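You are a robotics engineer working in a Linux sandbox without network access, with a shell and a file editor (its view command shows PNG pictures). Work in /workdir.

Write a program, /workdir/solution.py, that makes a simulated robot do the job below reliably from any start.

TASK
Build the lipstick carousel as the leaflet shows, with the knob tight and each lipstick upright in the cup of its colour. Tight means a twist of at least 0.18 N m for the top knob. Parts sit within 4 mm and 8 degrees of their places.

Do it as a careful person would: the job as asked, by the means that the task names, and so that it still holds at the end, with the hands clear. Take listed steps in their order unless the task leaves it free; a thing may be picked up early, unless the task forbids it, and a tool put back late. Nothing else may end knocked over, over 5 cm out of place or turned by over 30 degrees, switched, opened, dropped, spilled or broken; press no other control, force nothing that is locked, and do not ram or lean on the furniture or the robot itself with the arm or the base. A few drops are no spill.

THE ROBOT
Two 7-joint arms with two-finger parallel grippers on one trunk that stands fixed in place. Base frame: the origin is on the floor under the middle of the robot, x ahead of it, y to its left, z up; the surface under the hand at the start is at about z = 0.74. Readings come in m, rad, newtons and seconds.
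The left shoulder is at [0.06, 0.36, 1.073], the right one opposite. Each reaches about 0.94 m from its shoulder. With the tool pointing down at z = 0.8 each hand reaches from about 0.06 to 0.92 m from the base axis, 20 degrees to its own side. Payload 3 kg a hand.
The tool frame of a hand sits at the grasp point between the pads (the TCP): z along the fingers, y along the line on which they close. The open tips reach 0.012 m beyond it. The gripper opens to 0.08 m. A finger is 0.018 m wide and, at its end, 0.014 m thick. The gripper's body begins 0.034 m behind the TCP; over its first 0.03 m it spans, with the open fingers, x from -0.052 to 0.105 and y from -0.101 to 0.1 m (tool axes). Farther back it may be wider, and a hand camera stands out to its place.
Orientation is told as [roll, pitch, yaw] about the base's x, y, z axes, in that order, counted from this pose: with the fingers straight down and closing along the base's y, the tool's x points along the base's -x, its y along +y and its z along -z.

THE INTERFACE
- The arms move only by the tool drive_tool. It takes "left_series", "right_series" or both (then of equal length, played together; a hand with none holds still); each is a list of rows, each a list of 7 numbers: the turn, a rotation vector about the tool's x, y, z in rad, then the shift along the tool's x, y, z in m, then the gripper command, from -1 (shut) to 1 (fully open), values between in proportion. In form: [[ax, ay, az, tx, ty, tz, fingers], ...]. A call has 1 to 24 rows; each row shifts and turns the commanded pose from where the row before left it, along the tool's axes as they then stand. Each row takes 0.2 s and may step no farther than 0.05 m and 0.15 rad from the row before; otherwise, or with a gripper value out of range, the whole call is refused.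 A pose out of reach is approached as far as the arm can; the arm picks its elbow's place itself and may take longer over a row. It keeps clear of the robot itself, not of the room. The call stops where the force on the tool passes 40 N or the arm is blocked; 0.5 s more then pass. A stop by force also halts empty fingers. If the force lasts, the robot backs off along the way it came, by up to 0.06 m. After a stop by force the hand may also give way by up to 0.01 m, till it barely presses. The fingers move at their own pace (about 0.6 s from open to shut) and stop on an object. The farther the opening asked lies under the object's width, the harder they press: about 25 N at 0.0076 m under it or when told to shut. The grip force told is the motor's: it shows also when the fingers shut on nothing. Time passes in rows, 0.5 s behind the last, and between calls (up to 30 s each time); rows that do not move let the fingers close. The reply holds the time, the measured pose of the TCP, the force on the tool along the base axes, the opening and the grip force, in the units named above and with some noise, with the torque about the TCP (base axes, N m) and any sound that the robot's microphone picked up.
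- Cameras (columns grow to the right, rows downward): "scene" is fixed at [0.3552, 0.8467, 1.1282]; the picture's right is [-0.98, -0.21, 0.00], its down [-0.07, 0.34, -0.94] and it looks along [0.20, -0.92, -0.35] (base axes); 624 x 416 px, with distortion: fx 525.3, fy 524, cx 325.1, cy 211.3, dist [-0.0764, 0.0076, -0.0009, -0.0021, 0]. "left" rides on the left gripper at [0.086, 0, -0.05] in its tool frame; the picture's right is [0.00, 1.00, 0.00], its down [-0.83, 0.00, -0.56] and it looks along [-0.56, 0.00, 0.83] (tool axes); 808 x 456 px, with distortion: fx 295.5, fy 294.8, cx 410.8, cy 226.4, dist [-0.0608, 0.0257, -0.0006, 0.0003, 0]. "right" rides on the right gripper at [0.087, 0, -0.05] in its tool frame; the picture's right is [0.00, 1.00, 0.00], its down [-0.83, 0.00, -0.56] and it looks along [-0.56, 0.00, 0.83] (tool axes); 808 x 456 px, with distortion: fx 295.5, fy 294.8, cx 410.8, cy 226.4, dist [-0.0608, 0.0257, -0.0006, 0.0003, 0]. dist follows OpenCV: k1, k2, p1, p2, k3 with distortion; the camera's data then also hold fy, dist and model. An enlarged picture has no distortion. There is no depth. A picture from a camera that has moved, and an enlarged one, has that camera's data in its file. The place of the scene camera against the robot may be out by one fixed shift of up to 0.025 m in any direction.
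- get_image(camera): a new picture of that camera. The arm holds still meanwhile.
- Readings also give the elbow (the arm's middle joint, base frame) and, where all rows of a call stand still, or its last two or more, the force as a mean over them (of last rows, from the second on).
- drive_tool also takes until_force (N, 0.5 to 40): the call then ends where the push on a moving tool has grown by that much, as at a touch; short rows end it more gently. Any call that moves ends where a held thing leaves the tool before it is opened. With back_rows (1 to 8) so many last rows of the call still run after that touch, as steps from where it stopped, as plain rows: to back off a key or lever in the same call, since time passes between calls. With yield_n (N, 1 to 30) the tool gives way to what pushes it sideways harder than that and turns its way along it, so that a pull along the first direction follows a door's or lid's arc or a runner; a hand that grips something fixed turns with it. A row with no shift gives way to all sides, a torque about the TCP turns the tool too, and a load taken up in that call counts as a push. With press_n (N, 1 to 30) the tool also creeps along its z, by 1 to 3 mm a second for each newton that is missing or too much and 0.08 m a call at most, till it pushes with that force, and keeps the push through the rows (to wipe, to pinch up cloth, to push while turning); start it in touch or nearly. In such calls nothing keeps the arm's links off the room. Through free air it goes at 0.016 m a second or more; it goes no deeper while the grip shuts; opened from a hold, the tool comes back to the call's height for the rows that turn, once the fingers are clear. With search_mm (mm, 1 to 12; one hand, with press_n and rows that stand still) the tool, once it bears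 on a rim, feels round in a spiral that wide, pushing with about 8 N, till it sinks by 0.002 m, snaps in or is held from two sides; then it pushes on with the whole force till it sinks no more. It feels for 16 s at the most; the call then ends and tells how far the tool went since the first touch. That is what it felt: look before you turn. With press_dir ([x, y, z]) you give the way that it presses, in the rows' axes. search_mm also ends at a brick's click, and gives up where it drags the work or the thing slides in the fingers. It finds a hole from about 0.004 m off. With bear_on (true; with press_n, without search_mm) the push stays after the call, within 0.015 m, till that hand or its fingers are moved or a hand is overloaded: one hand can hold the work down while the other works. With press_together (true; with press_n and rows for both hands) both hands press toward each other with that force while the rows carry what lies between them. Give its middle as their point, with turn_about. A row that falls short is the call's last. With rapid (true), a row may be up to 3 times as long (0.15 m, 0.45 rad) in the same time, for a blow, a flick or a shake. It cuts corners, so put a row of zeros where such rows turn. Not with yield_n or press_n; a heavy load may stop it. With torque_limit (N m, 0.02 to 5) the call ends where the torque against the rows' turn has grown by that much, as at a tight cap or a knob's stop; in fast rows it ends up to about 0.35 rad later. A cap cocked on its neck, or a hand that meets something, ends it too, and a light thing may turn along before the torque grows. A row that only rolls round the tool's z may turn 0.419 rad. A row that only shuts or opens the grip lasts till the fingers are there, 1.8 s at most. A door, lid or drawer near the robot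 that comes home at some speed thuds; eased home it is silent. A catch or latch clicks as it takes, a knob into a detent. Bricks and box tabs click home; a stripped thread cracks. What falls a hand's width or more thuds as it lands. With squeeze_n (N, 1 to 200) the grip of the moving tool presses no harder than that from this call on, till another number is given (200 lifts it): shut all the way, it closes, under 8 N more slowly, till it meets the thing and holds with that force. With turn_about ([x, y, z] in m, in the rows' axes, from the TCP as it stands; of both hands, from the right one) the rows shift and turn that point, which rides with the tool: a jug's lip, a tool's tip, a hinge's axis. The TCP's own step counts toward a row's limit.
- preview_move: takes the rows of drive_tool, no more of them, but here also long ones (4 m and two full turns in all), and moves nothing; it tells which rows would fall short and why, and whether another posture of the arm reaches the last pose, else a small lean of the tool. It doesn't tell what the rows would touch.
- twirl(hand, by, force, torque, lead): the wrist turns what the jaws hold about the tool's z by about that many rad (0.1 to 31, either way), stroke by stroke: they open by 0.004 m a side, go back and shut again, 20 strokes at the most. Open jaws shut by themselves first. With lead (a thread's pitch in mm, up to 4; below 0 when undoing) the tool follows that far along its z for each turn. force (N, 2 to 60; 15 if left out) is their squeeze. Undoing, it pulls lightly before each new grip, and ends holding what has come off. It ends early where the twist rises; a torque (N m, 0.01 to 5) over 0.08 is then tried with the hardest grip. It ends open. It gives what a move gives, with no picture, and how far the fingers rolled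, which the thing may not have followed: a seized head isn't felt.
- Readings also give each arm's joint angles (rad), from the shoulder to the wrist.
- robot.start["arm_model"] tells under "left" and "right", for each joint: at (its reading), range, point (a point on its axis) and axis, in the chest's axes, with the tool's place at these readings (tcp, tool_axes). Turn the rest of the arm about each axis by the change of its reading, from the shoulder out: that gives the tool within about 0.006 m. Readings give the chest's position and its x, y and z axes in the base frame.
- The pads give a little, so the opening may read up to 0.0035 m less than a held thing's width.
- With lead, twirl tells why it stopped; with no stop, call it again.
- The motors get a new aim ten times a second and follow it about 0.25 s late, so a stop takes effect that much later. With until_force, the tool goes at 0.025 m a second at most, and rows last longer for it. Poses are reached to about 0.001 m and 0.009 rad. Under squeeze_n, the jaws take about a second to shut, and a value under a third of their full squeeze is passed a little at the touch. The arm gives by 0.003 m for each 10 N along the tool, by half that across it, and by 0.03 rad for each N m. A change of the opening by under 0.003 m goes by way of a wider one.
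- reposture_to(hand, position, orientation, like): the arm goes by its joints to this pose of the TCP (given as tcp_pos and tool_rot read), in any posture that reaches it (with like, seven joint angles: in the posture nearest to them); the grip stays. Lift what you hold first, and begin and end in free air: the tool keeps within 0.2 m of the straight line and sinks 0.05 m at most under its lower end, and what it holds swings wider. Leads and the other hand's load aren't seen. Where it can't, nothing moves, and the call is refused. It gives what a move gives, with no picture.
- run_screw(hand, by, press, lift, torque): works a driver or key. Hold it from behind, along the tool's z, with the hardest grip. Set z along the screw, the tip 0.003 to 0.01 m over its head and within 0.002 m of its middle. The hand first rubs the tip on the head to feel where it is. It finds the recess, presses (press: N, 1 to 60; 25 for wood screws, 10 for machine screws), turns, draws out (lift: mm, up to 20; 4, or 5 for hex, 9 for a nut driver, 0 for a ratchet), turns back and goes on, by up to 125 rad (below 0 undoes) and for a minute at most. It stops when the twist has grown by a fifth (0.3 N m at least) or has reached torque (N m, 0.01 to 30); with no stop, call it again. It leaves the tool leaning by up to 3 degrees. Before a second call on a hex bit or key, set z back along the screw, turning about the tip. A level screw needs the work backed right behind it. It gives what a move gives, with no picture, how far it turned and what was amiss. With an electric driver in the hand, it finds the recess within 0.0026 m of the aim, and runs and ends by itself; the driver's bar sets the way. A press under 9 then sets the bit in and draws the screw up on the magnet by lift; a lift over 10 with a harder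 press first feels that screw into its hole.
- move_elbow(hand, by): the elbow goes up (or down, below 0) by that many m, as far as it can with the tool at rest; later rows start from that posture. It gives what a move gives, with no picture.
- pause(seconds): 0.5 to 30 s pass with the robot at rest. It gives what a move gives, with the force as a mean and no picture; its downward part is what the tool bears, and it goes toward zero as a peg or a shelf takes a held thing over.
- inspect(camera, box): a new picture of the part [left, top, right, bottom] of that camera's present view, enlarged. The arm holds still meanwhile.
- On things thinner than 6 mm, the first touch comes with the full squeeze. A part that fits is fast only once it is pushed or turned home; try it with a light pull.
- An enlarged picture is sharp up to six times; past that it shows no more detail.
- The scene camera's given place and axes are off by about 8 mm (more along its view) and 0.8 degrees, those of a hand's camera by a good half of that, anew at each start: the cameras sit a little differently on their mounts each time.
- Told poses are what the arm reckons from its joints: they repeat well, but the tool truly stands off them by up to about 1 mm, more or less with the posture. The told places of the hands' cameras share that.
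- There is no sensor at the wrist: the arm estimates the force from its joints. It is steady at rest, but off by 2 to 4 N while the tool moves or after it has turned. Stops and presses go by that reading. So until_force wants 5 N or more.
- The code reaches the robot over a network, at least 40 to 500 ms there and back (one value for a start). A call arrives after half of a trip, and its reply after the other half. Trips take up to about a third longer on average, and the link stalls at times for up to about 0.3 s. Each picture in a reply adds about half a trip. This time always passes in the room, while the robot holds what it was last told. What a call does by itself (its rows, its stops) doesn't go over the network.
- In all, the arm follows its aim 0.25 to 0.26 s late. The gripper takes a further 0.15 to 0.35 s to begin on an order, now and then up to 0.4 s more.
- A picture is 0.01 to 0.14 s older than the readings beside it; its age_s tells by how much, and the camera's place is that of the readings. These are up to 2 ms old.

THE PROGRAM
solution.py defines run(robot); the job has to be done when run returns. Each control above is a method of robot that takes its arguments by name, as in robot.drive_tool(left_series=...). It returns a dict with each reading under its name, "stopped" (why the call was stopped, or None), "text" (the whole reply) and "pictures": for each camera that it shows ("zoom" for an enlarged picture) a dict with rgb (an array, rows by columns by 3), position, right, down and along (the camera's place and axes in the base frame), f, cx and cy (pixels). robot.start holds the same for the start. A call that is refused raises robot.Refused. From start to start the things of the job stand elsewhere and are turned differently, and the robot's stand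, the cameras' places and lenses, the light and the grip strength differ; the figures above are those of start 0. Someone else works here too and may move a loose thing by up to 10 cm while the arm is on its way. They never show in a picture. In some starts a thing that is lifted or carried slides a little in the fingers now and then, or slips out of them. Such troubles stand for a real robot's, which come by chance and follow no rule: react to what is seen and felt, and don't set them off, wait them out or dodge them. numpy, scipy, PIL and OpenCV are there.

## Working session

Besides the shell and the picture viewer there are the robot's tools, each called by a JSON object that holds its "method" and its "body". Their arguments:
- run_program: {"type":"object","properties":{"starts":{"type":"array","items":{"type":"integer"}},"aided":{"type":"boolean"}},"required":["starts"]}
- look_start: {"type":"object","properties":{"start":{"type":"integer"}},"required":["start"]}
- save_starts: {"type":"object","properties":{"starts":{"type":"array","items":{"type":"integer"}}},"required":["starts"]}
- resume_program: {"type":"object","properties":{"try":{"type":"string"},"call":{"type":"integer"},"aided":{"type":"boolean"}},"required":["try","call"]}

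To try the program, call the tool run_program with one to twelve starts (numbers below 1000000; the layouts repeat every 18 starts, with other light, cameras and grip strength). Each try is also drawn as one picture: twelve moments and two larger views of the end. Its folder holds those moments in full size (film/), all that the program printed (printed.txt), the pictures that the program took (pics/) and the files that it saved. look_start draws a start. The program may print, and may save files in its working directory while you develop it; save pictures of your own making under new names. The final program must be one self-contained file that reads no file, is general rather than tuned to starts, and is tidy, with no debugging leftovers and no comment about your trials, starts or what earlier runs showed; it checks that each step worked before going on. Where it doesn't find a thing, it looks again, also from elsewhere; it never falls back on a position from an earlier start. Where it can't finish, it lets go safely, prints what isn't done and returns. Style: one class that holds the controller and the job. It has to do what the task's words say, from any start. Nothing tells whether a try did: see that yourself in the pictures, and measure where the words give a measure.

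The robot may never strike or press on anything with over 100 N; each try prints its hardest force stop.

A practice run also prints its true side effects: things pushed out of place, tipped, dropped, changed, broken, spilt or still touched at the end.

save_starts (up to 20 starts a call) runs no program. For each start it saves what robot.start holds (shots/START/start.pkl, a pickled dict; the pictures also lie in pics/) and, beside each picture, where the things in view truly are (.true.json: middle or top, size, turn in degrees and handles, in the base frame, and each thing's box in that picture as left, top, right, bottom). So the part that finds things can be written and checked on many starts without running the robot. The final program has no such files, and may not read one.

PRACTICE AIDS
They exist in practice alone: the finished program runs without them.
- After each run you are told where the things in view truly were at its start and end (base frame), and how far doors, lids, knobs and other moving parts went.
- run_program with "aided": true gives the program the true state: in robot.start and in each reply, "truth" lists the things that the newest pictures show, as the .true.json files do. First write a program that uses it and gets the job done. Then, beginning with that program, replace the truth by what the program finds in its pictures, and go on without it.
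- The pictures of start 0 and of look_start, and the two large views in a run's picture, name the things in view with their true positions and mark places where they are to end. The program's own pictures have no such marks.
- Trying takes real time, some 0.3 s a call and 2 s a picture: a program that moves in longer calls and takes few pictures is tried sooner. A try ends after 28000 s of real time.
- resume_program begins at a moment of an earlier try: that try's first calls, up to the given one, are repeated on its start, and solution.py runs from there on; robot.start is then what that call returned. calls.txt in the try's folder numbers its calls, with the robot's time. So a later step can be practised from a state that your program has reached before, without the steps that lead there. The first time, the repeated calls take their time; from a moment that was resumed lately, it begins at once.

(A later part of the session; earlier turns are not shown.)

```bash
cd /workdir && ls && wc -l src/*.py dev/*.py && cat build.sh && cat src/00_head.py src/10_shapes.py
```

```text
build.sh
dev
log.txt
my
pics
runs
shots
solution.py
src
start0
    79 src/00_head.py
   167 src/10_shapes.py
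   276 src/20_vision.py
   135 src/30_search.py
   162 src/35_plan.py
   445 src/40_job.py
    13 dev/c1.py
    25 dev/c2.py
    24 dev/c3.py
    35 dev/d1.py
    10 dev/d2.py
    44 dev/devtools.py
    16 dev/e1.py
    48 dev/fake.py
    50 dev/lib0.py
    26 dev/lib1.py
    14 dev/mont.py
     5 dev/mp.py
    26 dev/p1.py
    18 dev/p2.py
  1308 dev/sol.py
    86 dev/survey_probe.py
    45 dev/t1.py
    43 dev/t2.py
    49 dev/t3.py
    25 dev/t4.py
    13 dev/truth.py
    73 dev/util.py
  3260 total
#!/bin/sh
# ./build.sh -> solution.py with logging;  ./build.sh final -> clean solution.py
cd /workdir && cat src/[0-9]*.py dev/devtools.py > dev/sol.py
if [ "$1" = final ]; then cat src/[0-9]*.py | grep -v '#dev$' > solution.py; else cp dev/sol.py solution.py; fi
"""Builds the lipstick carousel of the leaflet with two arms and their hand cameras.

Every part has a simple model (tubes, boxes and their edges). The models are fitted to the
pictures to find the parts, to calibrate the cameras, to see how a part sits in the fingers
and to check that it has reached its place. Poses are 4 x 4 matrices in the base frame.
"""
from functools import cache
from itertools import islice, pairwise, product
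from types import SimpleNamespace as Record

import cv2
import numpy as np
from numpy.linalg import inv, norm
from scipy.linalg import block_diag
from scipy.optimize import linear_sum_assignment
from scipy.spatial.transform import Rotation

MM = 0.001
TURN = 2 * np.pi
TABLE = 0.74
WORK_AREA = np.array([(0.18, 1.04), (-0.66, 0.66)])
UP = np.array([0.0, 0.0, 1.0])
DOWN = np.diag([-1.0, 1.0, -1.0, 1.0])  # the tool with its fingers straight down
SHADES = ("red", "orange", "beige", "pink", "purple", "brown")  # the cups, anticlockwise


# ---------------------------------------------------------------------------- geometry

def pose(position=(0, 0, 0), turn=(0, 0, 0)):
    frame = np.eye(4)
    frame[:3, :3] = cv2.Rodrigues(np.array(turn, float))[0]
    frame[:3, 3] = position
    return frame


def spin(angle):
    return pose(turn=angle * UP)


def raised(frame, height):
    return pose(height * UP) @ frame


def carried(frame, points):
    return np.asarray(points) @ frame[:3, :3].T + frame[:3, 3]


def turn_of(frame):
    return Rotation.from_matrix(frame[:3, :3]).as_rotvec()


def yaw_of(frame):
    return np.arctan2(frame[1, 0], frame[0, 0])


def lean_of(frame):
    return np.arccos(np.clip(frame[2, 2], -1, 1))


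def wrapped(angle, period=TURN):
    return (angle + period / 2) % period - period / 2


def nudged(frame, step):
    """The frame shifted by step[:3] and turned about its origin by step[3:], in base axes."""
    result = pose(turn=step[3:]) @ frame
    result[:3, 3] = frame[:3, 3] + step[:3]
    return result


def among(thing, things):
    return any(thing is other for other in things)


def spaced(low, high, pitch, least=1):
    count = max(least, int(round((high - low) / pitch)))
    return low + (np.arange(count) + 0.5) * (high - low) / count


# ------------------------------------------------------------------ models of the parts
# Sizes are given in mm. A model consists of these tables, one row for each item:
#   tubes: x, y, bore, radius, low, high       boxes: middle, half size, slope about y
#   edges: point, direction                    walls: x, y, radius, z, slope of the normal
#   skin: point, normal, colour                cloud: point
COLUMNS = dict(tubes=(6, 0), boxes=(6, 1), edges=(3, 3), walls=(4, 1), skin=(3, 4), cloud=(3, 0))

# Warmth, magenta and brightness against the table's (see tone), and the brightness's spread.
COLOURS = dict(
    red=(0.53, 0.68, -0.7, 0.45), orange=(0.53, 0.14, -0.25, 0.4), beige=(0.19, 0.1, 0.0, 0.35),
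    pink=(0.15, 0.44, 0.0, 0.4), purple=(-0.07, 0.68, -0.5, 0.45), brown=(0.27, 0.17, -0.8, 0.35),
    rose=(0.115, 0.215, 0.1, 0.45), white=(0.025, 0.085, 0.05, 0.5), brass=(0.28, -0.06, -0.3, 0.5),
    steel=(0.005, 0.085, -0.1, 0.55), black=(0.0, 0.1, -1.15, 0.4))


def compass(count):
    return [(np.cos(angle), np.sin(angle)) for angle in spaced(0, TURN, TURN / count)]


def ring(radius, z, x=0, y=0):
    around = compass(int(np.clip(3 * radius, 20, 120)))
    return dict(edges=[(x + radius * c, y + radius * s, z, -s, c, 0) for c, s in around])


def line(start, end, pitch=2.5):
    along = np.subtract(end, start)
    return dict(edges=[(*(start + share * along), *(along / norm(along)))
                       for share in spaced(0, 1, pitch / norm(along))])


def tube(colour, radius, low, high, bore=0, x=0, y=0):
    tint = list(COLOURS).index(colour)
    tall = high - low > 5
    middle = (radius + bore) / 2
    skin = [(x + middle * c, y + middle * s, high, 0, 0, 1, tint) for c, s in compass(10)]
    skin += [(x + radius * c, y + radius * s, z, c, s, 0, tint)
             for z in spaced(low, high, 20) for c, s in compass(10) if tall]
    profile = [(radius, z) for z in (low, *spaced(low, high, 3), high)]
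    profile += [(r, high) for r in spaced(bore, radius, 3)]
    cloud = [(x + r * c, y + r * s, z) for r, z in profile for c, s in compass(4 * int(r / 2 + 2))]
    return dict(tubes=[(x, y, bore, radius, low, high)], skin=skin, cloud=cloud,
                walls=[(x, y, radius, z, 0) for z in spaced(low + 1, high - 1, 2.5) if tall])


def dome(colour, radius, low):
    tint = list(COLOURS).index(colour)
    levels = [(radius * np.cos(slope), low + radius * np.sin(slope), slope)
              for slope in spaced(0, 1.3, 0.05)]
    skin = [(r * c, r * s, z, c * np.cos(slope), s * np.cos(slope), np.sin(slope), tint)
            for r, z, slope in levels[8::8] for c, s in compass(8)]
    return dict(tubes=[(0, 0, 0, r, low, z) for r, z, _ in levels[6::6]], skin=skin,
                walls=[(0, 0, *level) for level in levels],
                cloud=[(r * c, r * s, z) for r, z, _ in levels[::5] for c, s in compass(24)])


def box(xs, ys, zs, colour=None, slope=0.0):
    """A box between the given limits, then sloped about the y axis."""
    axes = pose(turn=(0, slope, 0))[:3, :3]
    middle, half = np.mean([xs, ys, zs], axis=1), np.ptp([xs, ys, zs], axis=1) / 2
    grid = np.stack(np.meshgrid(*(np.linspace(-h, h, int(h / 2 + 2)) for h in half)), -1)
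    solid = dict(boxes=[(*(axes @ middle), *half, slope)],
                 cloud=(middle + grid[(abs(grid) == half).any(-1)]) @ axes.T)
    if colour:
        thin = np.eye(3)[np.argmin(half)]
        ticks = [(-h, h) if flat else spaced(-h, h, 2 * h / 3) for h, flat in zip(half, thin)]
        solid["skin"] = [(*(axes @ (middle + offset)), *(axes @ (thin * np.sign(offset))),
                          list(COLOURS).index(colour)) for offset in product(*ticks)]
    return solid


def model(*pieces, period=0.0):
    """Joins pieces to a model in metres, which looks the same again after a turn by period."""
    shape = Record(period=period)
    for name, (lengths, others) in COLUMNS.items():
        rows = np.vstack([np.reshape(piece.get(name, ()), (-1, lengths + others))
                          for piece in pieces])
        setattr(shape, name, rows * np.r_[np.full(lengths, MM), np.ones(others)])
    shape.middle = (shape.cloud.min(0) + shape.cloud.max(0)) / 2
    shape.size = norm(shape.cloud - shape.middle, axis=1).max()
    shape.radius = norm(shape.cloud[:, :2], axis=1).max()
    shape.height = shape.cloud[:, 2].max()
    return shape


def slot_ribs():
    for quarter, side, (inner, outer) in product(range(4), (-1, 1), ((15, 23), (71, 79))):
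        frame = spin(quarter * TURN / 4)
        yield box(*carried(frame, [(inner, 2.4 * side, 4), (outer, 5.5 * side, 23)]).T)
        yield line(*carried(frame, [(inner, 5.5 * side, 24), (outer, 5.5 * side, 24)]), 1)
        yield line(*carried(frame, [(inner, 2.4 * side, 22), (outer, 2.4 * side, 22)]), 1)


def cup_place(shade):
    return carried(spin(SHADES.index(shade) * TURN / 6), (43, 0, 4))


def cups():
    for shade in SHADES:
        x, y, floor = cup_place(shade)
        yield from (tube(shade, 13.2, floor, 24, 10.1, x, y), ring(13.25, 24, x, y),
                    ring(13.2, floor, x, y), ring(10.1, 22.4, x, y))


def lipstick(shade):
    return model(tube("brass", 9.25, 0, 26.5), tube(shade, 9.25, 26.5, 72),
                 ring(9.25, 0.3), ring(9.25, 26.6), ring(9.15, 71.1))


def leaflet():
    slope, side, foot, head = TURN / 12, 210, 6, 303
    corners = carried(pose(turn=(0, slope, 0)),
                      [(0, -side, foot), (0, side, foot), (0, side, head), (0, -side, head)])
    return model(box((0, 3), (-side, side), (foot, head), "white", slope),
                 *(line(corners[k - 1], corners[k], 8) for k in range(4)), period=TURN)


MODELS = {
    "leaflet": leaflet(),
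    "base": model(tube("white", 61.9, 0, 16.5), ring(61.9, 16.1),
                  tube("brass", 5.9, 16.5, 146.4), ring(5.9, 17.4), ring(5.9, 146.4),
                  tube("brass", 3.9, 146.4, 164), ring(3, 163.8)),
    "bearing": model(tube("steel", 19.8, 0, 9, 6.5), ring(19.85, 8.9), ring(19.8, 0), ring(8, 9)),
    "large turntable": model(tube("rose", 81.9, 0, 4, 6.5), tube("rose", 81.9, 0, 24, 78.8),
                             ring(81.9, 24), ring(78.8, 24), ring(81.9, 1),
                             tube("rose", 15, 4, 46, 6.5), ring(14.9, 46), ring(6.4, 45),
                             *slot_ribs(), period=TURN / 4),
    "divider": model(box((-31, 31), (-2, 2), (0, 42), "white"),
                     *(line((-23, y, 42), (23, y, 42)) for y in (-2, 2)),
                     *(line((x, y, 4), (x, y, 34)) for x in (-30.9, 30.9) for y in (-2, 2)),
                     period=TURN / 2),
    "sleeve": model(tube("brass", 11.8, 0, 22, 6.5), ring(11.8, 22), ring(11.9, 0), ring(8, 22)),
    "small turntable": model(tube("white", 57.9, 0, 4, 6.5), ring(57.9, 3.9), *cups(),
                             tube("white", 12, 4, 42, 6.5), ring(11.9, 42), ring(6.4, 41.2),
                             period=TURN),
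    "washer": model(tube("black", 14.8, 0, 8, 4.5), ring(14.9, 7.9), ring(14.7, 0.3),
                    ring(4.5, 7.8)),
    "knob": model(tube("brass", 13, 0, 11.8), dome("brass", 13, 11.8), ring(12.9, 0.2)),
    **{shade + " lipstick": lipstick(shade) for shade in SHADES},
}

CAMERA_TILT = 0.5965
CAMERA_MOUNT = pose((0.0863, 0, -0.0503), (0, -CAMERA_TILT, 0)) @ spin(TURN / 4)


@cache
def gripper(opening, margin=0):
    """Model of a hand in its tool frame, grown by a margin except at its pads and tips (mm)."""
    taper = [(9, 15.5, (5, 12)), (9, 18.5, (-6, 5)), (10, 22, (-18, -6)), (11, 27, (-34, -18))]
    fingers = [box((-half - margin, half + margin),
                   side * (opening / 2 + np.array([0, thickness + margin])), zs)
               for side, (half, thickness, zs) in product((-1, 1), taper)]
    body = [[(-20, 20), (-102, 102), (-42, -34)], [(-25, 25), (-102, 102), (-66, -42)],
            [(-32, 32), (-102, 102), (-104, -66)], [(-52, -30), (-16, 16), (-86, -46)],
            [(30, 80), (-6, 6), (-100, -72)], [(-45, 45), (-90, 90), (-145, -104)]]
    camera = np.add([[37.4], [0], [-105.2]], (-14.5 - margin, 14.5 + margin))
    return model(*fingers, box(*camera, slope=-CAMERA_TILT),
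                 *(box(*np.add(limits, (-margin, margin))) for limits in body))


@cache
def wrist(side, margin=0):
    """Points on the housing of a wrist, in the frame that wrist_frame gives."""
    radius = 52 + 2 * margin
    return MM * np.array([(88 + radius * c, side * y, -208 + radius * s) for c, s in compass(48)
                          for y in spaced(-130 - 2 * margin, 55 + 2 * margin, 7)])
```

```bash
cd /workdir && cat src/20_vision.py src/30_search.py
```

```text
# ---------------------------------------------------------------------------- pictures

def lens_of(picture):
    return np.array([[picture["f"], 0, picture["cx"]],
                     [0, picture.get("fy", picture["f"]), picture["cy"]], [0, 0, 1]], float)


def told_camera(picture):
    axes = np.column_stack([picture["right"], picture["down"], picture["along"]])
    return pose(picture["position"], Rotation.from_matrix(axes).as_rotvec())


def make_view(picture, arm, screens):
    """A picture without distortion; screens are the hands and their loads as they stood."""
    lens, rgb = lens_of(picture), np.ascontiguousarray(picture["rgb"], np.uint8)
    if picture.get("dist") is not None:
        maps = cv2.initUndistortRectifyMap(lens, np.array(picture["dist"], float), None, lens,
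                                           rgb.shape[1::-1], cv2.CV_32FC1)
        rgb = cv2.remap(rgb, *maps, cv2.INTER_CUBIC, borderMode=cv2.BORDER_REPLICATE)
    return Record(arm=arm, rgb=rgb, lens=lens, told=told_camera(picture), screens=screens,
                  fields={})


def camera_of(view):
    return pose(view.arm.shift) @ view.told @ view.arm.mount_error


def project(view, points):
    """Pixels and depths of points."""
    rays = carried(inv(camera_of(view)), points) @ view.lens.T
    return rays[..., :2] / np.maximum(rays[..., 2:], MM), rays[..., 2]


def sample(image, pixels):
    grid = np.asarray(pixels, np.float32).reshape(len(pixels), -1, 2)
    return cv2.remap(image, grid, None, cv2.INTER_LINEAR).reshape(*np.shape(pixels)[:-1], -1)


def hidden_by(shape, frame, points, eye, grow):
    """Tells which points a model hides from the eye, with its solids grown by a margin."""
    back = inv(frame)
    start = carried(back, points)[:, None]
    ray = 0.8 * (carried(back, eye) - start) + 1e-9  # ends short of the camera's own housing
    x, y, bore, radius, low, high = shape.tubes.T
    dx, dy, flat = start[..., 0] - x, start[..., 1] - y, ray[..., 0] ** 2 + ray[..., 1] ** 2
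    nearest = -(dx * ray[..., 0] + dy * ray[..., 1]) / flat
    outer, inner = (np.sqrt(np.maximum(nearest ** 2 + (r ** 2 - dx ** 2 - dy ** 2) / flat, 0))
                    for r in (radius + grow, np.where(bore > 0, bore - grow, 0)))
    ends = [(z - start[..., 2]) / ray[..., 2] for z in (low - grow, high + grow)]
    enter = np.maximum(np.maximum(np.minimum(*ends), nearest - outer), 0)
    leave = np.minimum(np.minimum(np.maximum(*ends), nearest + outer), 1)
    hidden = ((enter < leave) & ((enter < nearest - inner) | (leave > nearest + inner))).any(1)
    for slope in set(shape.boxes[:, 6]):
        boxes, axes = shape.boxes[shape.boxes[:, 6] == slope], pose(turn=(0, slope, 0))[:3, :3]
        ends = [(boxes[:, :3] + side * (boxes[:, 3:6] + grow) - start @ axes) / (ray @ axes)
                for side in (-1, 1)]
        hidden |= (np.minimum(*ends).max(2).clip(0) < np.maximum(*ends).min(2).clip(max=1)).any(1)
    return hidden


def in_sight(points, thing, view, others):
    pixels, depth = project(view, points)
    seen = (depth > 0.03) & ((pixels > 6) & (pixels < np.subtract(view.rgb.shape[1::-1], 7))).all(1)
    eye, middle = camera_of(view)[:3, 3], carried(thing.pose, thing.shape.middle)
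    screens = [(thing.shape, thing.pose, -0.6 * MM)]
    for other in others + [screen for screen in view.screens if screen.shape is not thing.shape]:
        offset, ray = carried(other.pose, other.shape.middle) - middle, eye - middle
        aside = norm(offset - ray * np.clip(offset @ ray / (ray @ ray), 0, 1))
        if other is not thing and aside < other.shape.size + thing.shape.size:
            screens.append((other.shape, other.pose, 0.8 * MM))
    for shape, frame, grow in screens:
        seen[seen] = ~hidden_by(shape, frame, points[seen], eye, grow)
    return seen


def outline(thing, view, others):
    """The visible edge points of a thing, and the edges' normals in the picture."""
    camera = camera_of(view)
    eye = carried(inv(thing.pose), camera[:3, 3])
    points = [thing.shape.edges[:, :3]]
    normals = [np.cross(points[0] - eye, thing.shape.edges[:, 3:])]
    x, y, radius, z, slope = thing.shape.walls.T
    grazing = (radius - np.tan(slope) * (eye[2] - z)) / np.hypot(eye[0] - x, eye[1] - y)
    for side in (-1, 1):
        angle = np.arctan2(eye[1] - y, eye[0] - x) + side * np.arccos(grazing.clip(-1, 1))
        cos, sin = np.cos(angle), np.sin(angle)
        points.append(np.c_[x + radius * cos, y + radius * sin, z][abs(grazing) < 1])
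        normals.append(np.c_[cos, sin, np.tan(slope)][abs(grazing) < 1])
    points = carried(thing.pose, np.vstack(points))
    normals = np.vstack(normals) @ thing.pose[:3, :3].T @ camera[:3, :2]
    seen = in_sight(points, thing, view, others)
    return points[seen], normals[seen] / (norm(normals[seen], axis=1, keepdims=True) + 1e-12)


def edge_field(image):
    """Edge energy in units of the grain: two channels for its direction, one for its sum."""
    image = cv2.GaussianBlur(image.astype(np.float32), (0, 0), 0.7)
    dx, dy = (cv2.Scharr(image, -1, *order, scale=1 / 32) for order in ((1, 0), (0, 1)))
    xx, yy, xy, light = (cv2.transform(part, np.ones((1, 3))) for part in
                         (dx * dx, dy * dy, dx * dy, image))
    energy = xx + yy
    grain = 8 * np.median(np.r_[energy[light > 0][::7], 0]) + (0.004 * light) ** 2 + 0.1
    return cv2.merge([(xx - yy) / grain, 2 * xy / grain, energy / grain])


def edge_response(view, level, pixels, normals):
    """Energy of the edges that have these normals, and its share of all there is."""
    if level not in view.fields:
        image = view.rgb.astype(np.float32)
        for _ in range(level):
            image = cv2.pyrDown(image)
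        view.fields[level] = edge_field(image)
    field = sample(view.fields[level], pixels / 2 ** level)
    nx, ny = (normals[..., axis].reshape(len(pixels), -1) for axis in (0, 1))
    energy = field[..., 0] * (nx * nx - ny * ny) + field[..., 1] * 2 * nx * ny
    return energy, energy / (field[..., 2] + 1)


def level_for(view, depth, grain):
    """How often a view has to be halved for a pixel to cover about this length."""
    return int(np.clip(np.round(np.log2(grain * view.lens[0, 0] / np.mean(depth))), 0, 4))


def tone(rgb):
    """Warmth, magenta and brightness of pixels, on a logarithmic scale."""
    mix = np.array([[3, 3, 2], [0, -6, 2], [-3, 3, 2]], np.float32) / 6
    return np.log(np.asarray(rgb, np.float32) + 8) @ mix


def table_tone(views):
    """The tone of the table, the greenest large surface; it tells a camera's cast and gain."""
    grid = list(product(spaced(*WORK_AREA[0], 0.01), spaced(*WORK_AREA[1], 0.01), [TABLE]))
    rgb = np.vstack([sample(view.rgb, project(view, grid)[0]) for view in views])
    tones = tone(rgb[rgb.min(1) > 20])
    low, high = np.percentile(tones[:, 1], (8, 28))
    return np.median(tones[(tones[:, 1] >= low) & (tones[:, 1] <= high)], 0)


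def likeness(tones, tints):
    """From 0 to 1: how well tones, taken against the table's, suit colours of the models."""
    colour = np.array(list(COLOURS.values()), np.float32)[tints]
    hue = colour[..., 0] + 1j * (colour[..., 1] - 0.08)
    off = tones - colour[..., :3]
    aside = (off[..., 0] + 1j * off[..., 1]) * (abs(hue) / hue)
    misfit = ((aside.real / (0.03 + 0.28 * abs(hue))) ** 2
              + (aside.imag / (0.03 + 0.06 * abs(hue))) ** 2 + (off[..., 2] / colour[..., 3]) ** 2)
    return 1 / (1 + (misfit / 5) ** 2)


# ----------------------------------------------------------------------- fitting models

def edge_offsets(thing, view, others, spread):
    """Finds a thing's edges in a view, up to spread (m) from where its pose puts them.

    Returns the edge points, the directions in which they are off, how far, and their weights.
    """
    points, normals = outline(thing, view, others)
    if len(points) < 8:
        return None
    pixels, depth = project(view, points)
    level = level_for(view, depth, min(spread / 3, max(spread / 8, MM)))
    start, metres = pixels, depth / view.lens[0, 0]
    reach = int(spread / metres.mean() / 2 ** level)
    if spread > 2.5 * MM and reach > 1:
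        shifts = np.array(list(product(range(-reach, reach + 1), repeat=2)))
        support = edge_response(view, level, pixels[:, None] + shifts * 2 ** level, normals)[1]
        support = support.mean(0) * (1 - 0.15 * (shifts ** 2).sum(1) / reach ** 2)
        start = pixels + shifts[np.argmax(support)] * 2 ** level
    steps = np.arange(-4, 5)
    probes = start[:, None] + normals[:, None] * steps[:, None] * 2 ** level
    energy, share = edge_response(view, level, probes, normals)
    strength = np.sqrt(energy.clip(0))
    before, here, after = strength[:, :-2], strength[:, 1:-1], strength[:, 2:]
    merit = ((here > before) & (here >= after)) * share[:, 1:-1].clip(0)
    best = np.arange(len(points)), np.argmax(merit * here ** 0.5 / (4 + steps[1:-1] ** 2), 1)
    peak = steps[1:-1] + (after - before) / np.maximum(2 * (2 * here - before - after), 1e-6)
    found = start + normals * peak[best].clip(-4, 4)[:, None] * 2 ** level
    rays = (found - view.lens[:2, 2]) / view.lens.diagonal()[:2]
    ways = np.c_[normals, -(normals * rays).sum(1)] @ camera_of(view)[:3, :3].T
    noise = np.hypot(0.4 * metres * 2 ** level, 0.1 * MM)
    return Record(points=points, ways=ways, noise=noise, weight=merit[best] ** 2,
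                  offset=((found - pixels) * normals).sum(1) * metres)


def fit(groups, views, others, spread, cameras=()):
    """Moves things until their edges lie on those in the views, from up to spread (m) away.

    Each group holds things that move alike, and their slack: how far they may be expected to
    shift and turn (m and rad, base axes, or a 6 x 6 root of the covariance). Each item of
    cameras holds an arm to calibrate alongside, and the slack of its mount_error and shift.
    """
    roots = [np.diag(slack) if np.ndim(slack) == 1 else slack for _, slack in [*groups, *cameras]]
    shares = np.split(block_diag(*roots), np.cumsum([len(root) for root in roots]))
    things = {id(thing): thing for members, _ in groups for thing in members}.values()
    things = [(thing, thing.pose, sum(share for share, (members, _) in zip(shares, groups)
                                      if among(thing, members))) for thing in things]
    arms = [(arm, arm.mount_error, arm.shift, share)
            for (arm, _), share in zip(cameras, shares[len(groups):])]
    state = np.zeros(shares[0].shape[1])
    for width in [w for w in (spread, spread / 2.5) if w > 2.5 * MM] + [2 * MM, MM, 0.7 * MM]:
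        blocks = []
        for (thing, _, share), view in product(things, views):
            seen = edge_offsets(thing, view, others, width)
            if seen is None:
                continue
            slopes = np.c_[seen.ways, np.cross(seen.points - thing.pose[:3, 3], seen.ways)] @ share
            for arm, _, _, share in arms:
                if arm is view.arm:
                    axes, eye = camera_of(view)[:3, :3], camera_of(view)[:3, 3]
                    levers = np.cross(seen.points - eye, seen.ways)
                    slopes -= np.c_[seen.ways @ axes, levers @ axes, seen.ways] @ share
            blocks.append((slopes, seen.offset, seen.noise,
                           seen.weight / np.sqrt(len(seen.points))))
        if not blocks:
            return
        slopes, offset, noise, weight = (np.concatenate(column) for column in zip(*blocks))
        step = np.zeros(len(state))
        for tolerance in (width, width / 2, width / 4, 0):
            misfit = (offset - slopes @ step) / np.maximum(1.5 * noise, tolerance)
            weighted = slopes.T * (weight / noise ** 2 / (1 + misfit ** 2))
            step = np.linalg.solve(weighted @ slopes + np.eye(len(state)),
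                                   weighted @ offset - state)
        state += step
        for thing, start, share in things:
            thing.pose = nudged(start, share @ state)
        for arm, mount_error, shift, share in arms:
            change = share @ state
            arm.mount_error = mount_error @ pose(change[:3], change[3:6])
            arm.shift = shift + change[6:]


def skin_tones(thing, view, others):
    """Tones of a thing's surface where it faces the camera, and the colours it should have."""
    points = carried(thing.pose, thing.shape.skin[:, :3])
    rays = camera_of(view)[:3, 3] - points
    facing = (thing.shape.skin[:, 3:6] @ thing.pose[:3, :3].T * rays).sum(1) / norm(rays, axis=1)
    seen = (facing > 0.25) & in_sight(points, thing, view, others)
    tones = tone(sample(view.rgb, project(view, points)[0])) - view.arm.table_tone
    return tones[seen], thing.shape.skin[seen, 6].astype(int)


def match(thing, views, others):
    """How well the views bear out a thing's pose (0 to 1), and how much of it they show."""
    edges, colours = [np.zeros(0)], [np.zeros(0)]
    for view in views:
        points, normals = outline(thing, view, others)
        if len(points):
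            pixels, depth = project(view, points)
            level = level_for(view, depth, 0.5 * MM)
            edges.append(edge_response(view, level, pixels[:, None], normals)[1][:, 0])
            colours.append(likeness(*skin_tones(thing, view, others)))
    edges, colours = np.concatenate(edges), np.concatenate(colours)
    edge, colour = edges.sum() / (len(edges) + 4), (colours.sum() + 0.5) / (len(colours) + 1)
    return Record(score=max(edge, 0) * np.sqrt(colour), edge=edge, colour=colour,
                  shown=len(edges) / (len(thing.shape.edges) + 2 * len(thing.shape.walls)))


def turn_to_fit(thing, views):
    """Turns a thing about its own axis to where its edges and colours suit the views best."""
    shape = thing.shape
    frames = [thing.pose @ spin(angle)
              for angle in spaced(-shape.period / 2, shape.period / 2, MM / shape.radius)]
    edges, ahead, skin = (np.array([carried(frame, points) for frame in frames]) for points in (
        shape.edges[:, :3], shape.edges[:, :3] + 0.1 * MM * shape.edges[:, 3:], shape.skin[:, :3]))
    total = 0
    for view in views:
        pixels, depth = project(view, edges)
        normals = (project(view, ahead)[0] - pixels)[..., ::-1] * (1, -1)
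        normals /= norm(normals, axis=-1, keepdims=True) + 1e-12
        level = level_for(view, depth.clip(0.03), 0.7 * MM)
        tones = tone(sample(view.rgb, project(view, skin)[0])) - view.arm.table_tone
        total += (edge_response(view, level, pixels, normals)[1].mean(1)
                  + 0.3 * likeness(tones, shape.skin[:, 6].astype(int)).mean(1))
    thing.pose = frames[np.argmax(total)]


# ----------------------------------------------------------------------- finding things

GRID = 2 * MM


def evidence_maps(views, others, area):
    """Returns a function that maps the edges or a colour at a height, as the views agree."""
    xs, ys = np.meshgrid(*(np.arange(low, high, GRID) for low, high in area))
    size, coarse = xs.shape[::-1], np.dstack([xs, ys, 0 * xs])[2::5, 2::5]

    def from_above(view, image, z):
        plane = [[GRID, 0, area[0][0]], [0, GRID, area[1][0]], [0, 0, z], [0, 0, 1]]
        return cv2.warpPerspective(image, view.lens @ inv(camera_of(view))[:3] @ plane, size,
                                   flags=cv2.INTER_LINEAR | cv2.WARP_INVERSE_MAP)

    @cache
    def trust(index, z):
        view, points = views[index], coarse.reshape(-1, 3) + z * UP
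        eye = camera_of(view)[:3, 3]
        seen = sample(view.rgb, project(view, coarse + z * UP)[0]).any(2).ravel()
        for screen in view.screens + [other for other in others if other.name == "leaflet"]:
            seen[seen] = ~hidden_by(screen.shape, screen.pose, points[seen], eye, 0)
        weight = seen / (1 + (norm((points - eye)[:, :2], axis=1) / 0.3) ** 2)
        return cv2.resize(weight.reshape(coarse.shape[:2]).astype(np.float32), size)

    @cache
    def tones(index):
        return tone(views[index].rgb) - views[index].arm.table_tone

    @cache
    def tinted(index, tint):
        return likeness(tones(index), tint)

    @cache
    def evidence(z, tint):
        total, weights = 0, 0.1
        for index, view in enumerate(views):
            if tint is None:
                field = edge_field(from_above(view, view.rgb, z))
                value = (field[..., 0] + 1j * field[..., 1]) / (field[..., 2] + 1)
            else:
                value = from_above(view, tinted(index, tint), z)
            total, weights = total + trust(index, z) * value, weights + trust(index, z)
        return total / weights

    return evidence


def likelihood(shape, rest, evidence, stride):
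    """Maps how well a model in a resting pose suits the evidence at each place of the area."""
    ways, edges = shape.edges[:, 3:] @ rest[:3, :3].T, carried(rest, shape.edges[:, :3])
    level = (abs(ways[:, 2]) < 0.1) & (edges[:, 2] > TABLE + 3 * MM)
    level &= ~hidden_by(shape, rest, edges, 100 * UP, -0.6 * MM)
    cores = carried(rest, shape.skin[:, :3] - 2 * MM * shape.skin[:, 3:6])
    probes = [(edges[k], None, -complex(ways[k, 0], -ways[k, 1]) ** 2)
              for k in np.flatnonzero(level)[::level.sum() // 40 + 1]]
    probes += [(cores[k], int(shape.skin[k, 6]), 1.0)
               for k in range(0, len(cores), len(cores) // 50 + 1)]
    total = None
    for (x, y, z), tint, factor in probes:
        down, right = round(y / GRID), round(x / GRID)
        layer = evidence(round(z / 0.008 + 0.25) * 0.008, tint)
        if total is None:
            total = np.zeros(np.floor_divide(layer.shape, stride), np.float32)
        layer = layer[down % stride::stride, right % stride::stride]
        source, target = (tuple(slice(max(sign * k, 0), max(n + min(sign * k, 0), 0)) for k, n in
                                zip((down // stride, right // stride), total.shape))
                          for sign in (1, -1))
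        total[target] += (layer[source] * factor).real
    return total / len(probes)


def likely_poses(shape, rests, evidence, area):
    """Yields poses on the table, from those at which the evidence suits a model best."""
    stride = 2 if shape.size > 0.05 else 1
    maps = np.array([likelihood(shape, rest, evidence, stride) for rest in rests])
    best = maps.max(0)
    while best.max() > max(0.4 * maps.max(), 0.15):
        row, column = np.unravel_index(np.argmax(best), best.shape)
        place = np.array(area)[:, 0] + GRID * stride * np.array([column, row])
        yield pose((*place, 0)) @ rests[np.argmax(maps[:, row, column])]
        cv2.circle(best, (int(column), int(row)), int(max(0.6 * shape.size, 0.02) / GRID / stride),
                   0, -1)


def resting_poses(name):
    shape = MODELS[name]
    if name == "leaflet":
        return [raised(spin(angle), TABLE) for angle in spaced(-0.3, 0.3, 0.024)]
    steps = max(1, round(shape.period * shape.radius / (5 * MM)))
    return [raised(spin(k * shape.period / steps), TABLE) for k in range(steps)]


def overlap(thing, other):
    """Whether the middle of one thing lies in the other."""
    middle = carried(thing.pose, thing.shape.middle)
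    if other.name == "leaflet":
        x, y, _ = carried(inv(other.pose), middle)
        return x > 0 and abs(y) < other.shape.cloud[:, 1].max()
    x, y, z = carried(inv(other.pose), middle)
    inside = np.hypot(x, y) < other.shape.radius + 0.005 and -0.02 < z < other.shape.height + 0.04
    return inside and (other.name != "divider" or abs(y) < 0.012)


def table_slack(thing, shift=0.005):
    return [shift, shift, 0.003, 0, 0, 0.1 if thing.shape.period else 0]


def search(wanted, views, others, area=WORK_AREA, spread=0.005, least=0.42):
    """Looks for the wanted things in the views, and gives a pose to each one that it finds."""
    evidence, sites = evidence_maps(views, others, area), []
    names = [thing.name for thing in wanted]
    for name in dict.fromkeys(names):
        offers = (Record(name=name, shape=MODELS[name], pose=guess) for guess in
                  likely_poses(MODELS[name], resting_poses(name), evidence, area))
        free = (offer for offer in offers if not any(overlap(offer, other) for other in others))
        for offer in islice(free, 2 * names.count(name) + 3):
            fit([([offer], table_slack(offer, spread))], views, others, spread)
            if name.endswith("turntable") and match(offer, views, others).score > 0.2:
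                turn_to_fit(offer, views)
                fit([([offer], table_slack(offer, spread))], views, others, spread)
            offer.score = match(offer, views, others).score
            DEBUG(offer, match(offer, views, others))  #dev
            if offer.score > least and not any(overlap(offer, other) for other in others):
                site = next((site for site in sites if overlap(offer, site[0])), None)
                sites.append([offer]) if site is None else site.append(offer)
    choices = [[max(site, key=lambda offer: offer.score * (offer.name == name)) for site in sites]
               for name in names]
    scores = np.array([[offer.score * (offer.name == name) for offer in row]
                       for name, row in zip(names, choices)])
    for row, column in zip(*linear_sum_assignment(scores, maximize=True)):
        if scores[row, column]:
            wanted[row].pose = choices[row][column].pose
```

```bash
cd /workdir && cat src/35_plan.py
```

```text
# ---------------------------------------------------------------------------- planning

CHART = np.array([(0.0, 1.25), (-0.85, 0.85)])
REACH = 0.715  # from the shoulder to the wrist
TWIST = 2.78  # of the last joint, either way from the middle of its range

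# Where a part is gripped: how far off its middle, the fingertips' height on it, its width (mm).
GRIPS = {"bearing": (0, 1.5, 39.6), "large turntable": (0, 29, 30), "divider": (20, 23.5, 4),
         "sleeve": (0, 6, 23.6), "small turntable": (0, 26.5, 24), "washer": (0, 1.5, 29.6),
         "knob": (0, 2, 26), **{shade + " lipstick": (0, 55, 18.5) for shade in SHADES}}


def cells(points):
    limits = np.round(np.ptp(CHART, axis=1) / MM)
    return tuple(((points[:, :2] - CHART[:, 0]) / MM + 0.5).clip(0, limits).astype(int).T)


def relief(things, wide=False):
    """Map of the heights of the table and the things, which are a little or much widened."""
    heights = np.full(np.add(cells(CHART.T[1:]), 1).ravel(), TABLE - MM, np.float32)
    for thing in things:
        points = carried(thing.pose, thing.shape.cloud)
        np.maximum.at(heights, cells(points), points[:, 2])
    brush = np.ones((41, 41)) if wide else cv2.getStructuringElement(cv2.MORPH_ELLIPSE, (5, 5))
    return cv2.dilate(heights, np.uint8(brush))


def wrist_frame(arm, position, axis):
    """The frame with this origin and z axis whose x axis points back along the forearm."""
    across = np.cross(axis, arm.shoulder - position)
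    axes = np.c_[np.cross(across, axis), across, axis]
    return np.vstack([np.c_[axes / norm(axes, axis=0), position], (0, 0, 0, 1)])


def posture(arm, tool):
    """How far an arm is stretched and its last joint twisted for a pose of the tool."""
    frame = wrist_frame(arm, tool[:3, 3], tool[:3, 2])
    return (norm(carried(frame, (0.088, 0, -0.208)) - arm.shoulder),
            wrapped(yaw_of(inv(frame) @ tool) - arm.side * TURN / 8))


def between(arm, start, goal, share):
    """A pose on the way from start to goal, turned the way round that the wrist allows."""
    blend = (1 - share) * start + share * goal
    twist = (1 - share) * posture(arm, start)[1] + share * posture(arm, goal)[1]
    return wrist_frame(arm, blend[:3, 3], blend[:3, 2]) @ spin(twist + arm.side * TURN / 8)


def intrusion(heights, arm, tool, opening, margin=0, load=()):
    """How deep a hand, its wrist and its load reach into a relief; below 0 where they are clear."""
    points = np.vstack([
        carried(tool, np.vstack([gripper(round(opening / MM), margin).cloud, *load])),
        carried(wrist_frame(arm, tool[:3, 3], tool[:3, 2]), wrist(arm.side, margin))])
    return (heights[cells(points)] - points[:, 2]).max()


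def strain(arm, tool):
    """Cost of a pose for an arm, infinite where it is out of reach."""
    stretch, twist = posture(arm, tool)
    if stretch > REACH or abs(twist) > TWIST or tool[2, 2] > -0.55 or abs(tool[2, 1]) > 0.2:
        return np.inf
    return 80 * max(stretch - 0.69, 0) + 0.1 * abs(twist) + 3 * max(abs(twist) - 2.4, 0)


def crowding(heights, arm, tool, opening):
    """Cost of a pose by how near the hand comes to things, infinite where it meets one."""
    for margin, cost in ((12, 0), (6, 0.4), (3, 1.2), (0, 3)):
        if intrusion(heights, arm, tool, opening, margin) <= 0:
            return cost
    return np.inf


def clutter_cost(clutter, tool, opening):
    """Cost of fingertips that come down near the table where the pictures show a rim or a peg."""
    tips = carried(tool, [(x, side * (opening / 2 + y), 0.012) for side in (-1, 1)
                          for x in spaced(-0.014, 0.014, GRID) for y in spaced(0.002, 0.02, GRID)])
    edges = sample(clutter, (tips[:, :2] - WORK_AREA[:, 0]) / GRID)
    return 8 * np.mean(edges ** 2) * (tips[:, 2].min() < TABLE + 0.014)


def holds(thing):
    """Yields the poses that the tool may have on a thing, each with a cost."""
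    offset, tips, _ = np.multiply(GRIPS[thing.name], MM)
    floor = carried(thing.pose, thing.shape.cloud)[:, 2].min()
    corners = [(-0.009, 0, 0.012), (0.009, 0, 0.012)]
    tilts = np.radians([0, 6, -6, 12, -12, 20, -20, 28, 35, 40, 45, 50, 55])
    for x, yaw, tilt in product({offset, -offset}, range(0, 360, 180 if offset else 5), tilts):
        hold = pose((x, 0, 0), np.radians(yaw) * UP) @ pose(turn=(0, tilt, 0)) @ DOWN
        tool = thing.pose @ raised(hold, tips - carried(hold, corners)[:, 2].min())
        tool = raised(tool, max(floor + 1.5 * MM - carried(tool, corners)[:, 2].min(), 0))
        yield 5 * abs(tilt), inv(thing.pose) @ tool


@cache
def approaches(name):
    """Costs and openings with which the fingers may come down, and how the tool stands aside:
    a low part in a tight corner can be swept in by one finger as they shut.
    """
    width = GRIPS[name][2] * MM
    sweeps = [(3 + abs(share), 0.08, pose((0, share * (0.037 - width / 2), 0)))
              for share in (-1, -0.5, 0.5, 1) if MODELS[name].height < 0.03]
    return [(0, width + 0.014, np.eye(4)), (0.5, width + 0.008, np.eye(4)), *sweeps]


def release_opening(thing):
    return (GRIPS[thing.name][2] + 7) * MM


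def fall_height(heights, arm, tool, thing):
    """How far above its seat a thing has to be let go for the hand to keep clear."""
    opening = release_opening(thing)
    return max(intrusion(heights, arm, tool, opening) > 0 and
               intrusion(heights, arm, tool, opening, 3), 0)


def plan_setting(arm, thing, hold, places, heights):
    """The best of the places, and the pose in it, for a thing that is held like this."""
    best = Record(cost=np.inf)
    for place in places:
        for seat in place.seats:
            tool = place.carrier.pose @ seat @ hold
            # With its camera on its own side, a hand leaves the other hand a second view.
            cost = strain(arm, tool) + 0.4 * abs(wrapped(yaw_of(tool) - 2.2 * arm.side))
            if cost < best.cost:
                fall = fall_height(heights, arm, tool, thing)
                cost += (np.inf if fall > place.slide else 3 + 5 * fall if fall
                         else crowding(heights, arm, tool, release_opening(thing)))
            if cost < best.cost:
                best = Record(cost=cost, place=place, seat=seat)
    return best


def plan_transfer(arms, thing, places, others, clutter):
    """Chooses the arm, the grip and the place for a thing; None where there is no way."""
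    heights = relief([other for other in others if other is not thing])
    options = []
    for arm, (cost, hold) in product(arms, holds(thing)):
        tool = thing.pose @ hold
        cost += 6 * max(arm.side * (places[0].carrier.pose - tool)[1, 3], 0)
        cost += sum(4 * (tool[:, 1] @ failed[:, 1]) ** 8 for failed in thing.failed_grips)
        options += [Record(cost=cost + extra, arm=arm, hold=hold, approach=hold @ aside,
                           opening=opening) for extra, opening, aside in approaches(thing.name)]
    best, setting_costs = Record(cost=np.inf), {}
    for option in sorted(options, key=lambda option: option.cost):
        arm, hold, tool = option.arm, option.hold, thing.pose @ option.approach
        if option.cost < best.cost:
            option.cost += strain(arm, tool)
        if option.cost < best.cost:
            kind = arm.name, *np.round(hold if thing.shape.period else hold[2], 3).flat
            if kind not in setting_costs:
                setting_costs[kind] = plan_setting(arm, thing, hold, places, heights).cost
            option.cost += setting_costs[kind]
        if option.cost < best.cost:
            option.cost += (clutter_cost(clutter, tool, option.opening)
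                            + crowding(heights, arm, tool, option.opening))
            best = min(best, option, key=lambda option: option.cost)
    if best.cost == np.inf:
        return None
    setting = plan_setting(best.arm, thing, best.hold, places, heights)
    return Record(place=setting.place, seat=setting.seat, **vars(best))
```

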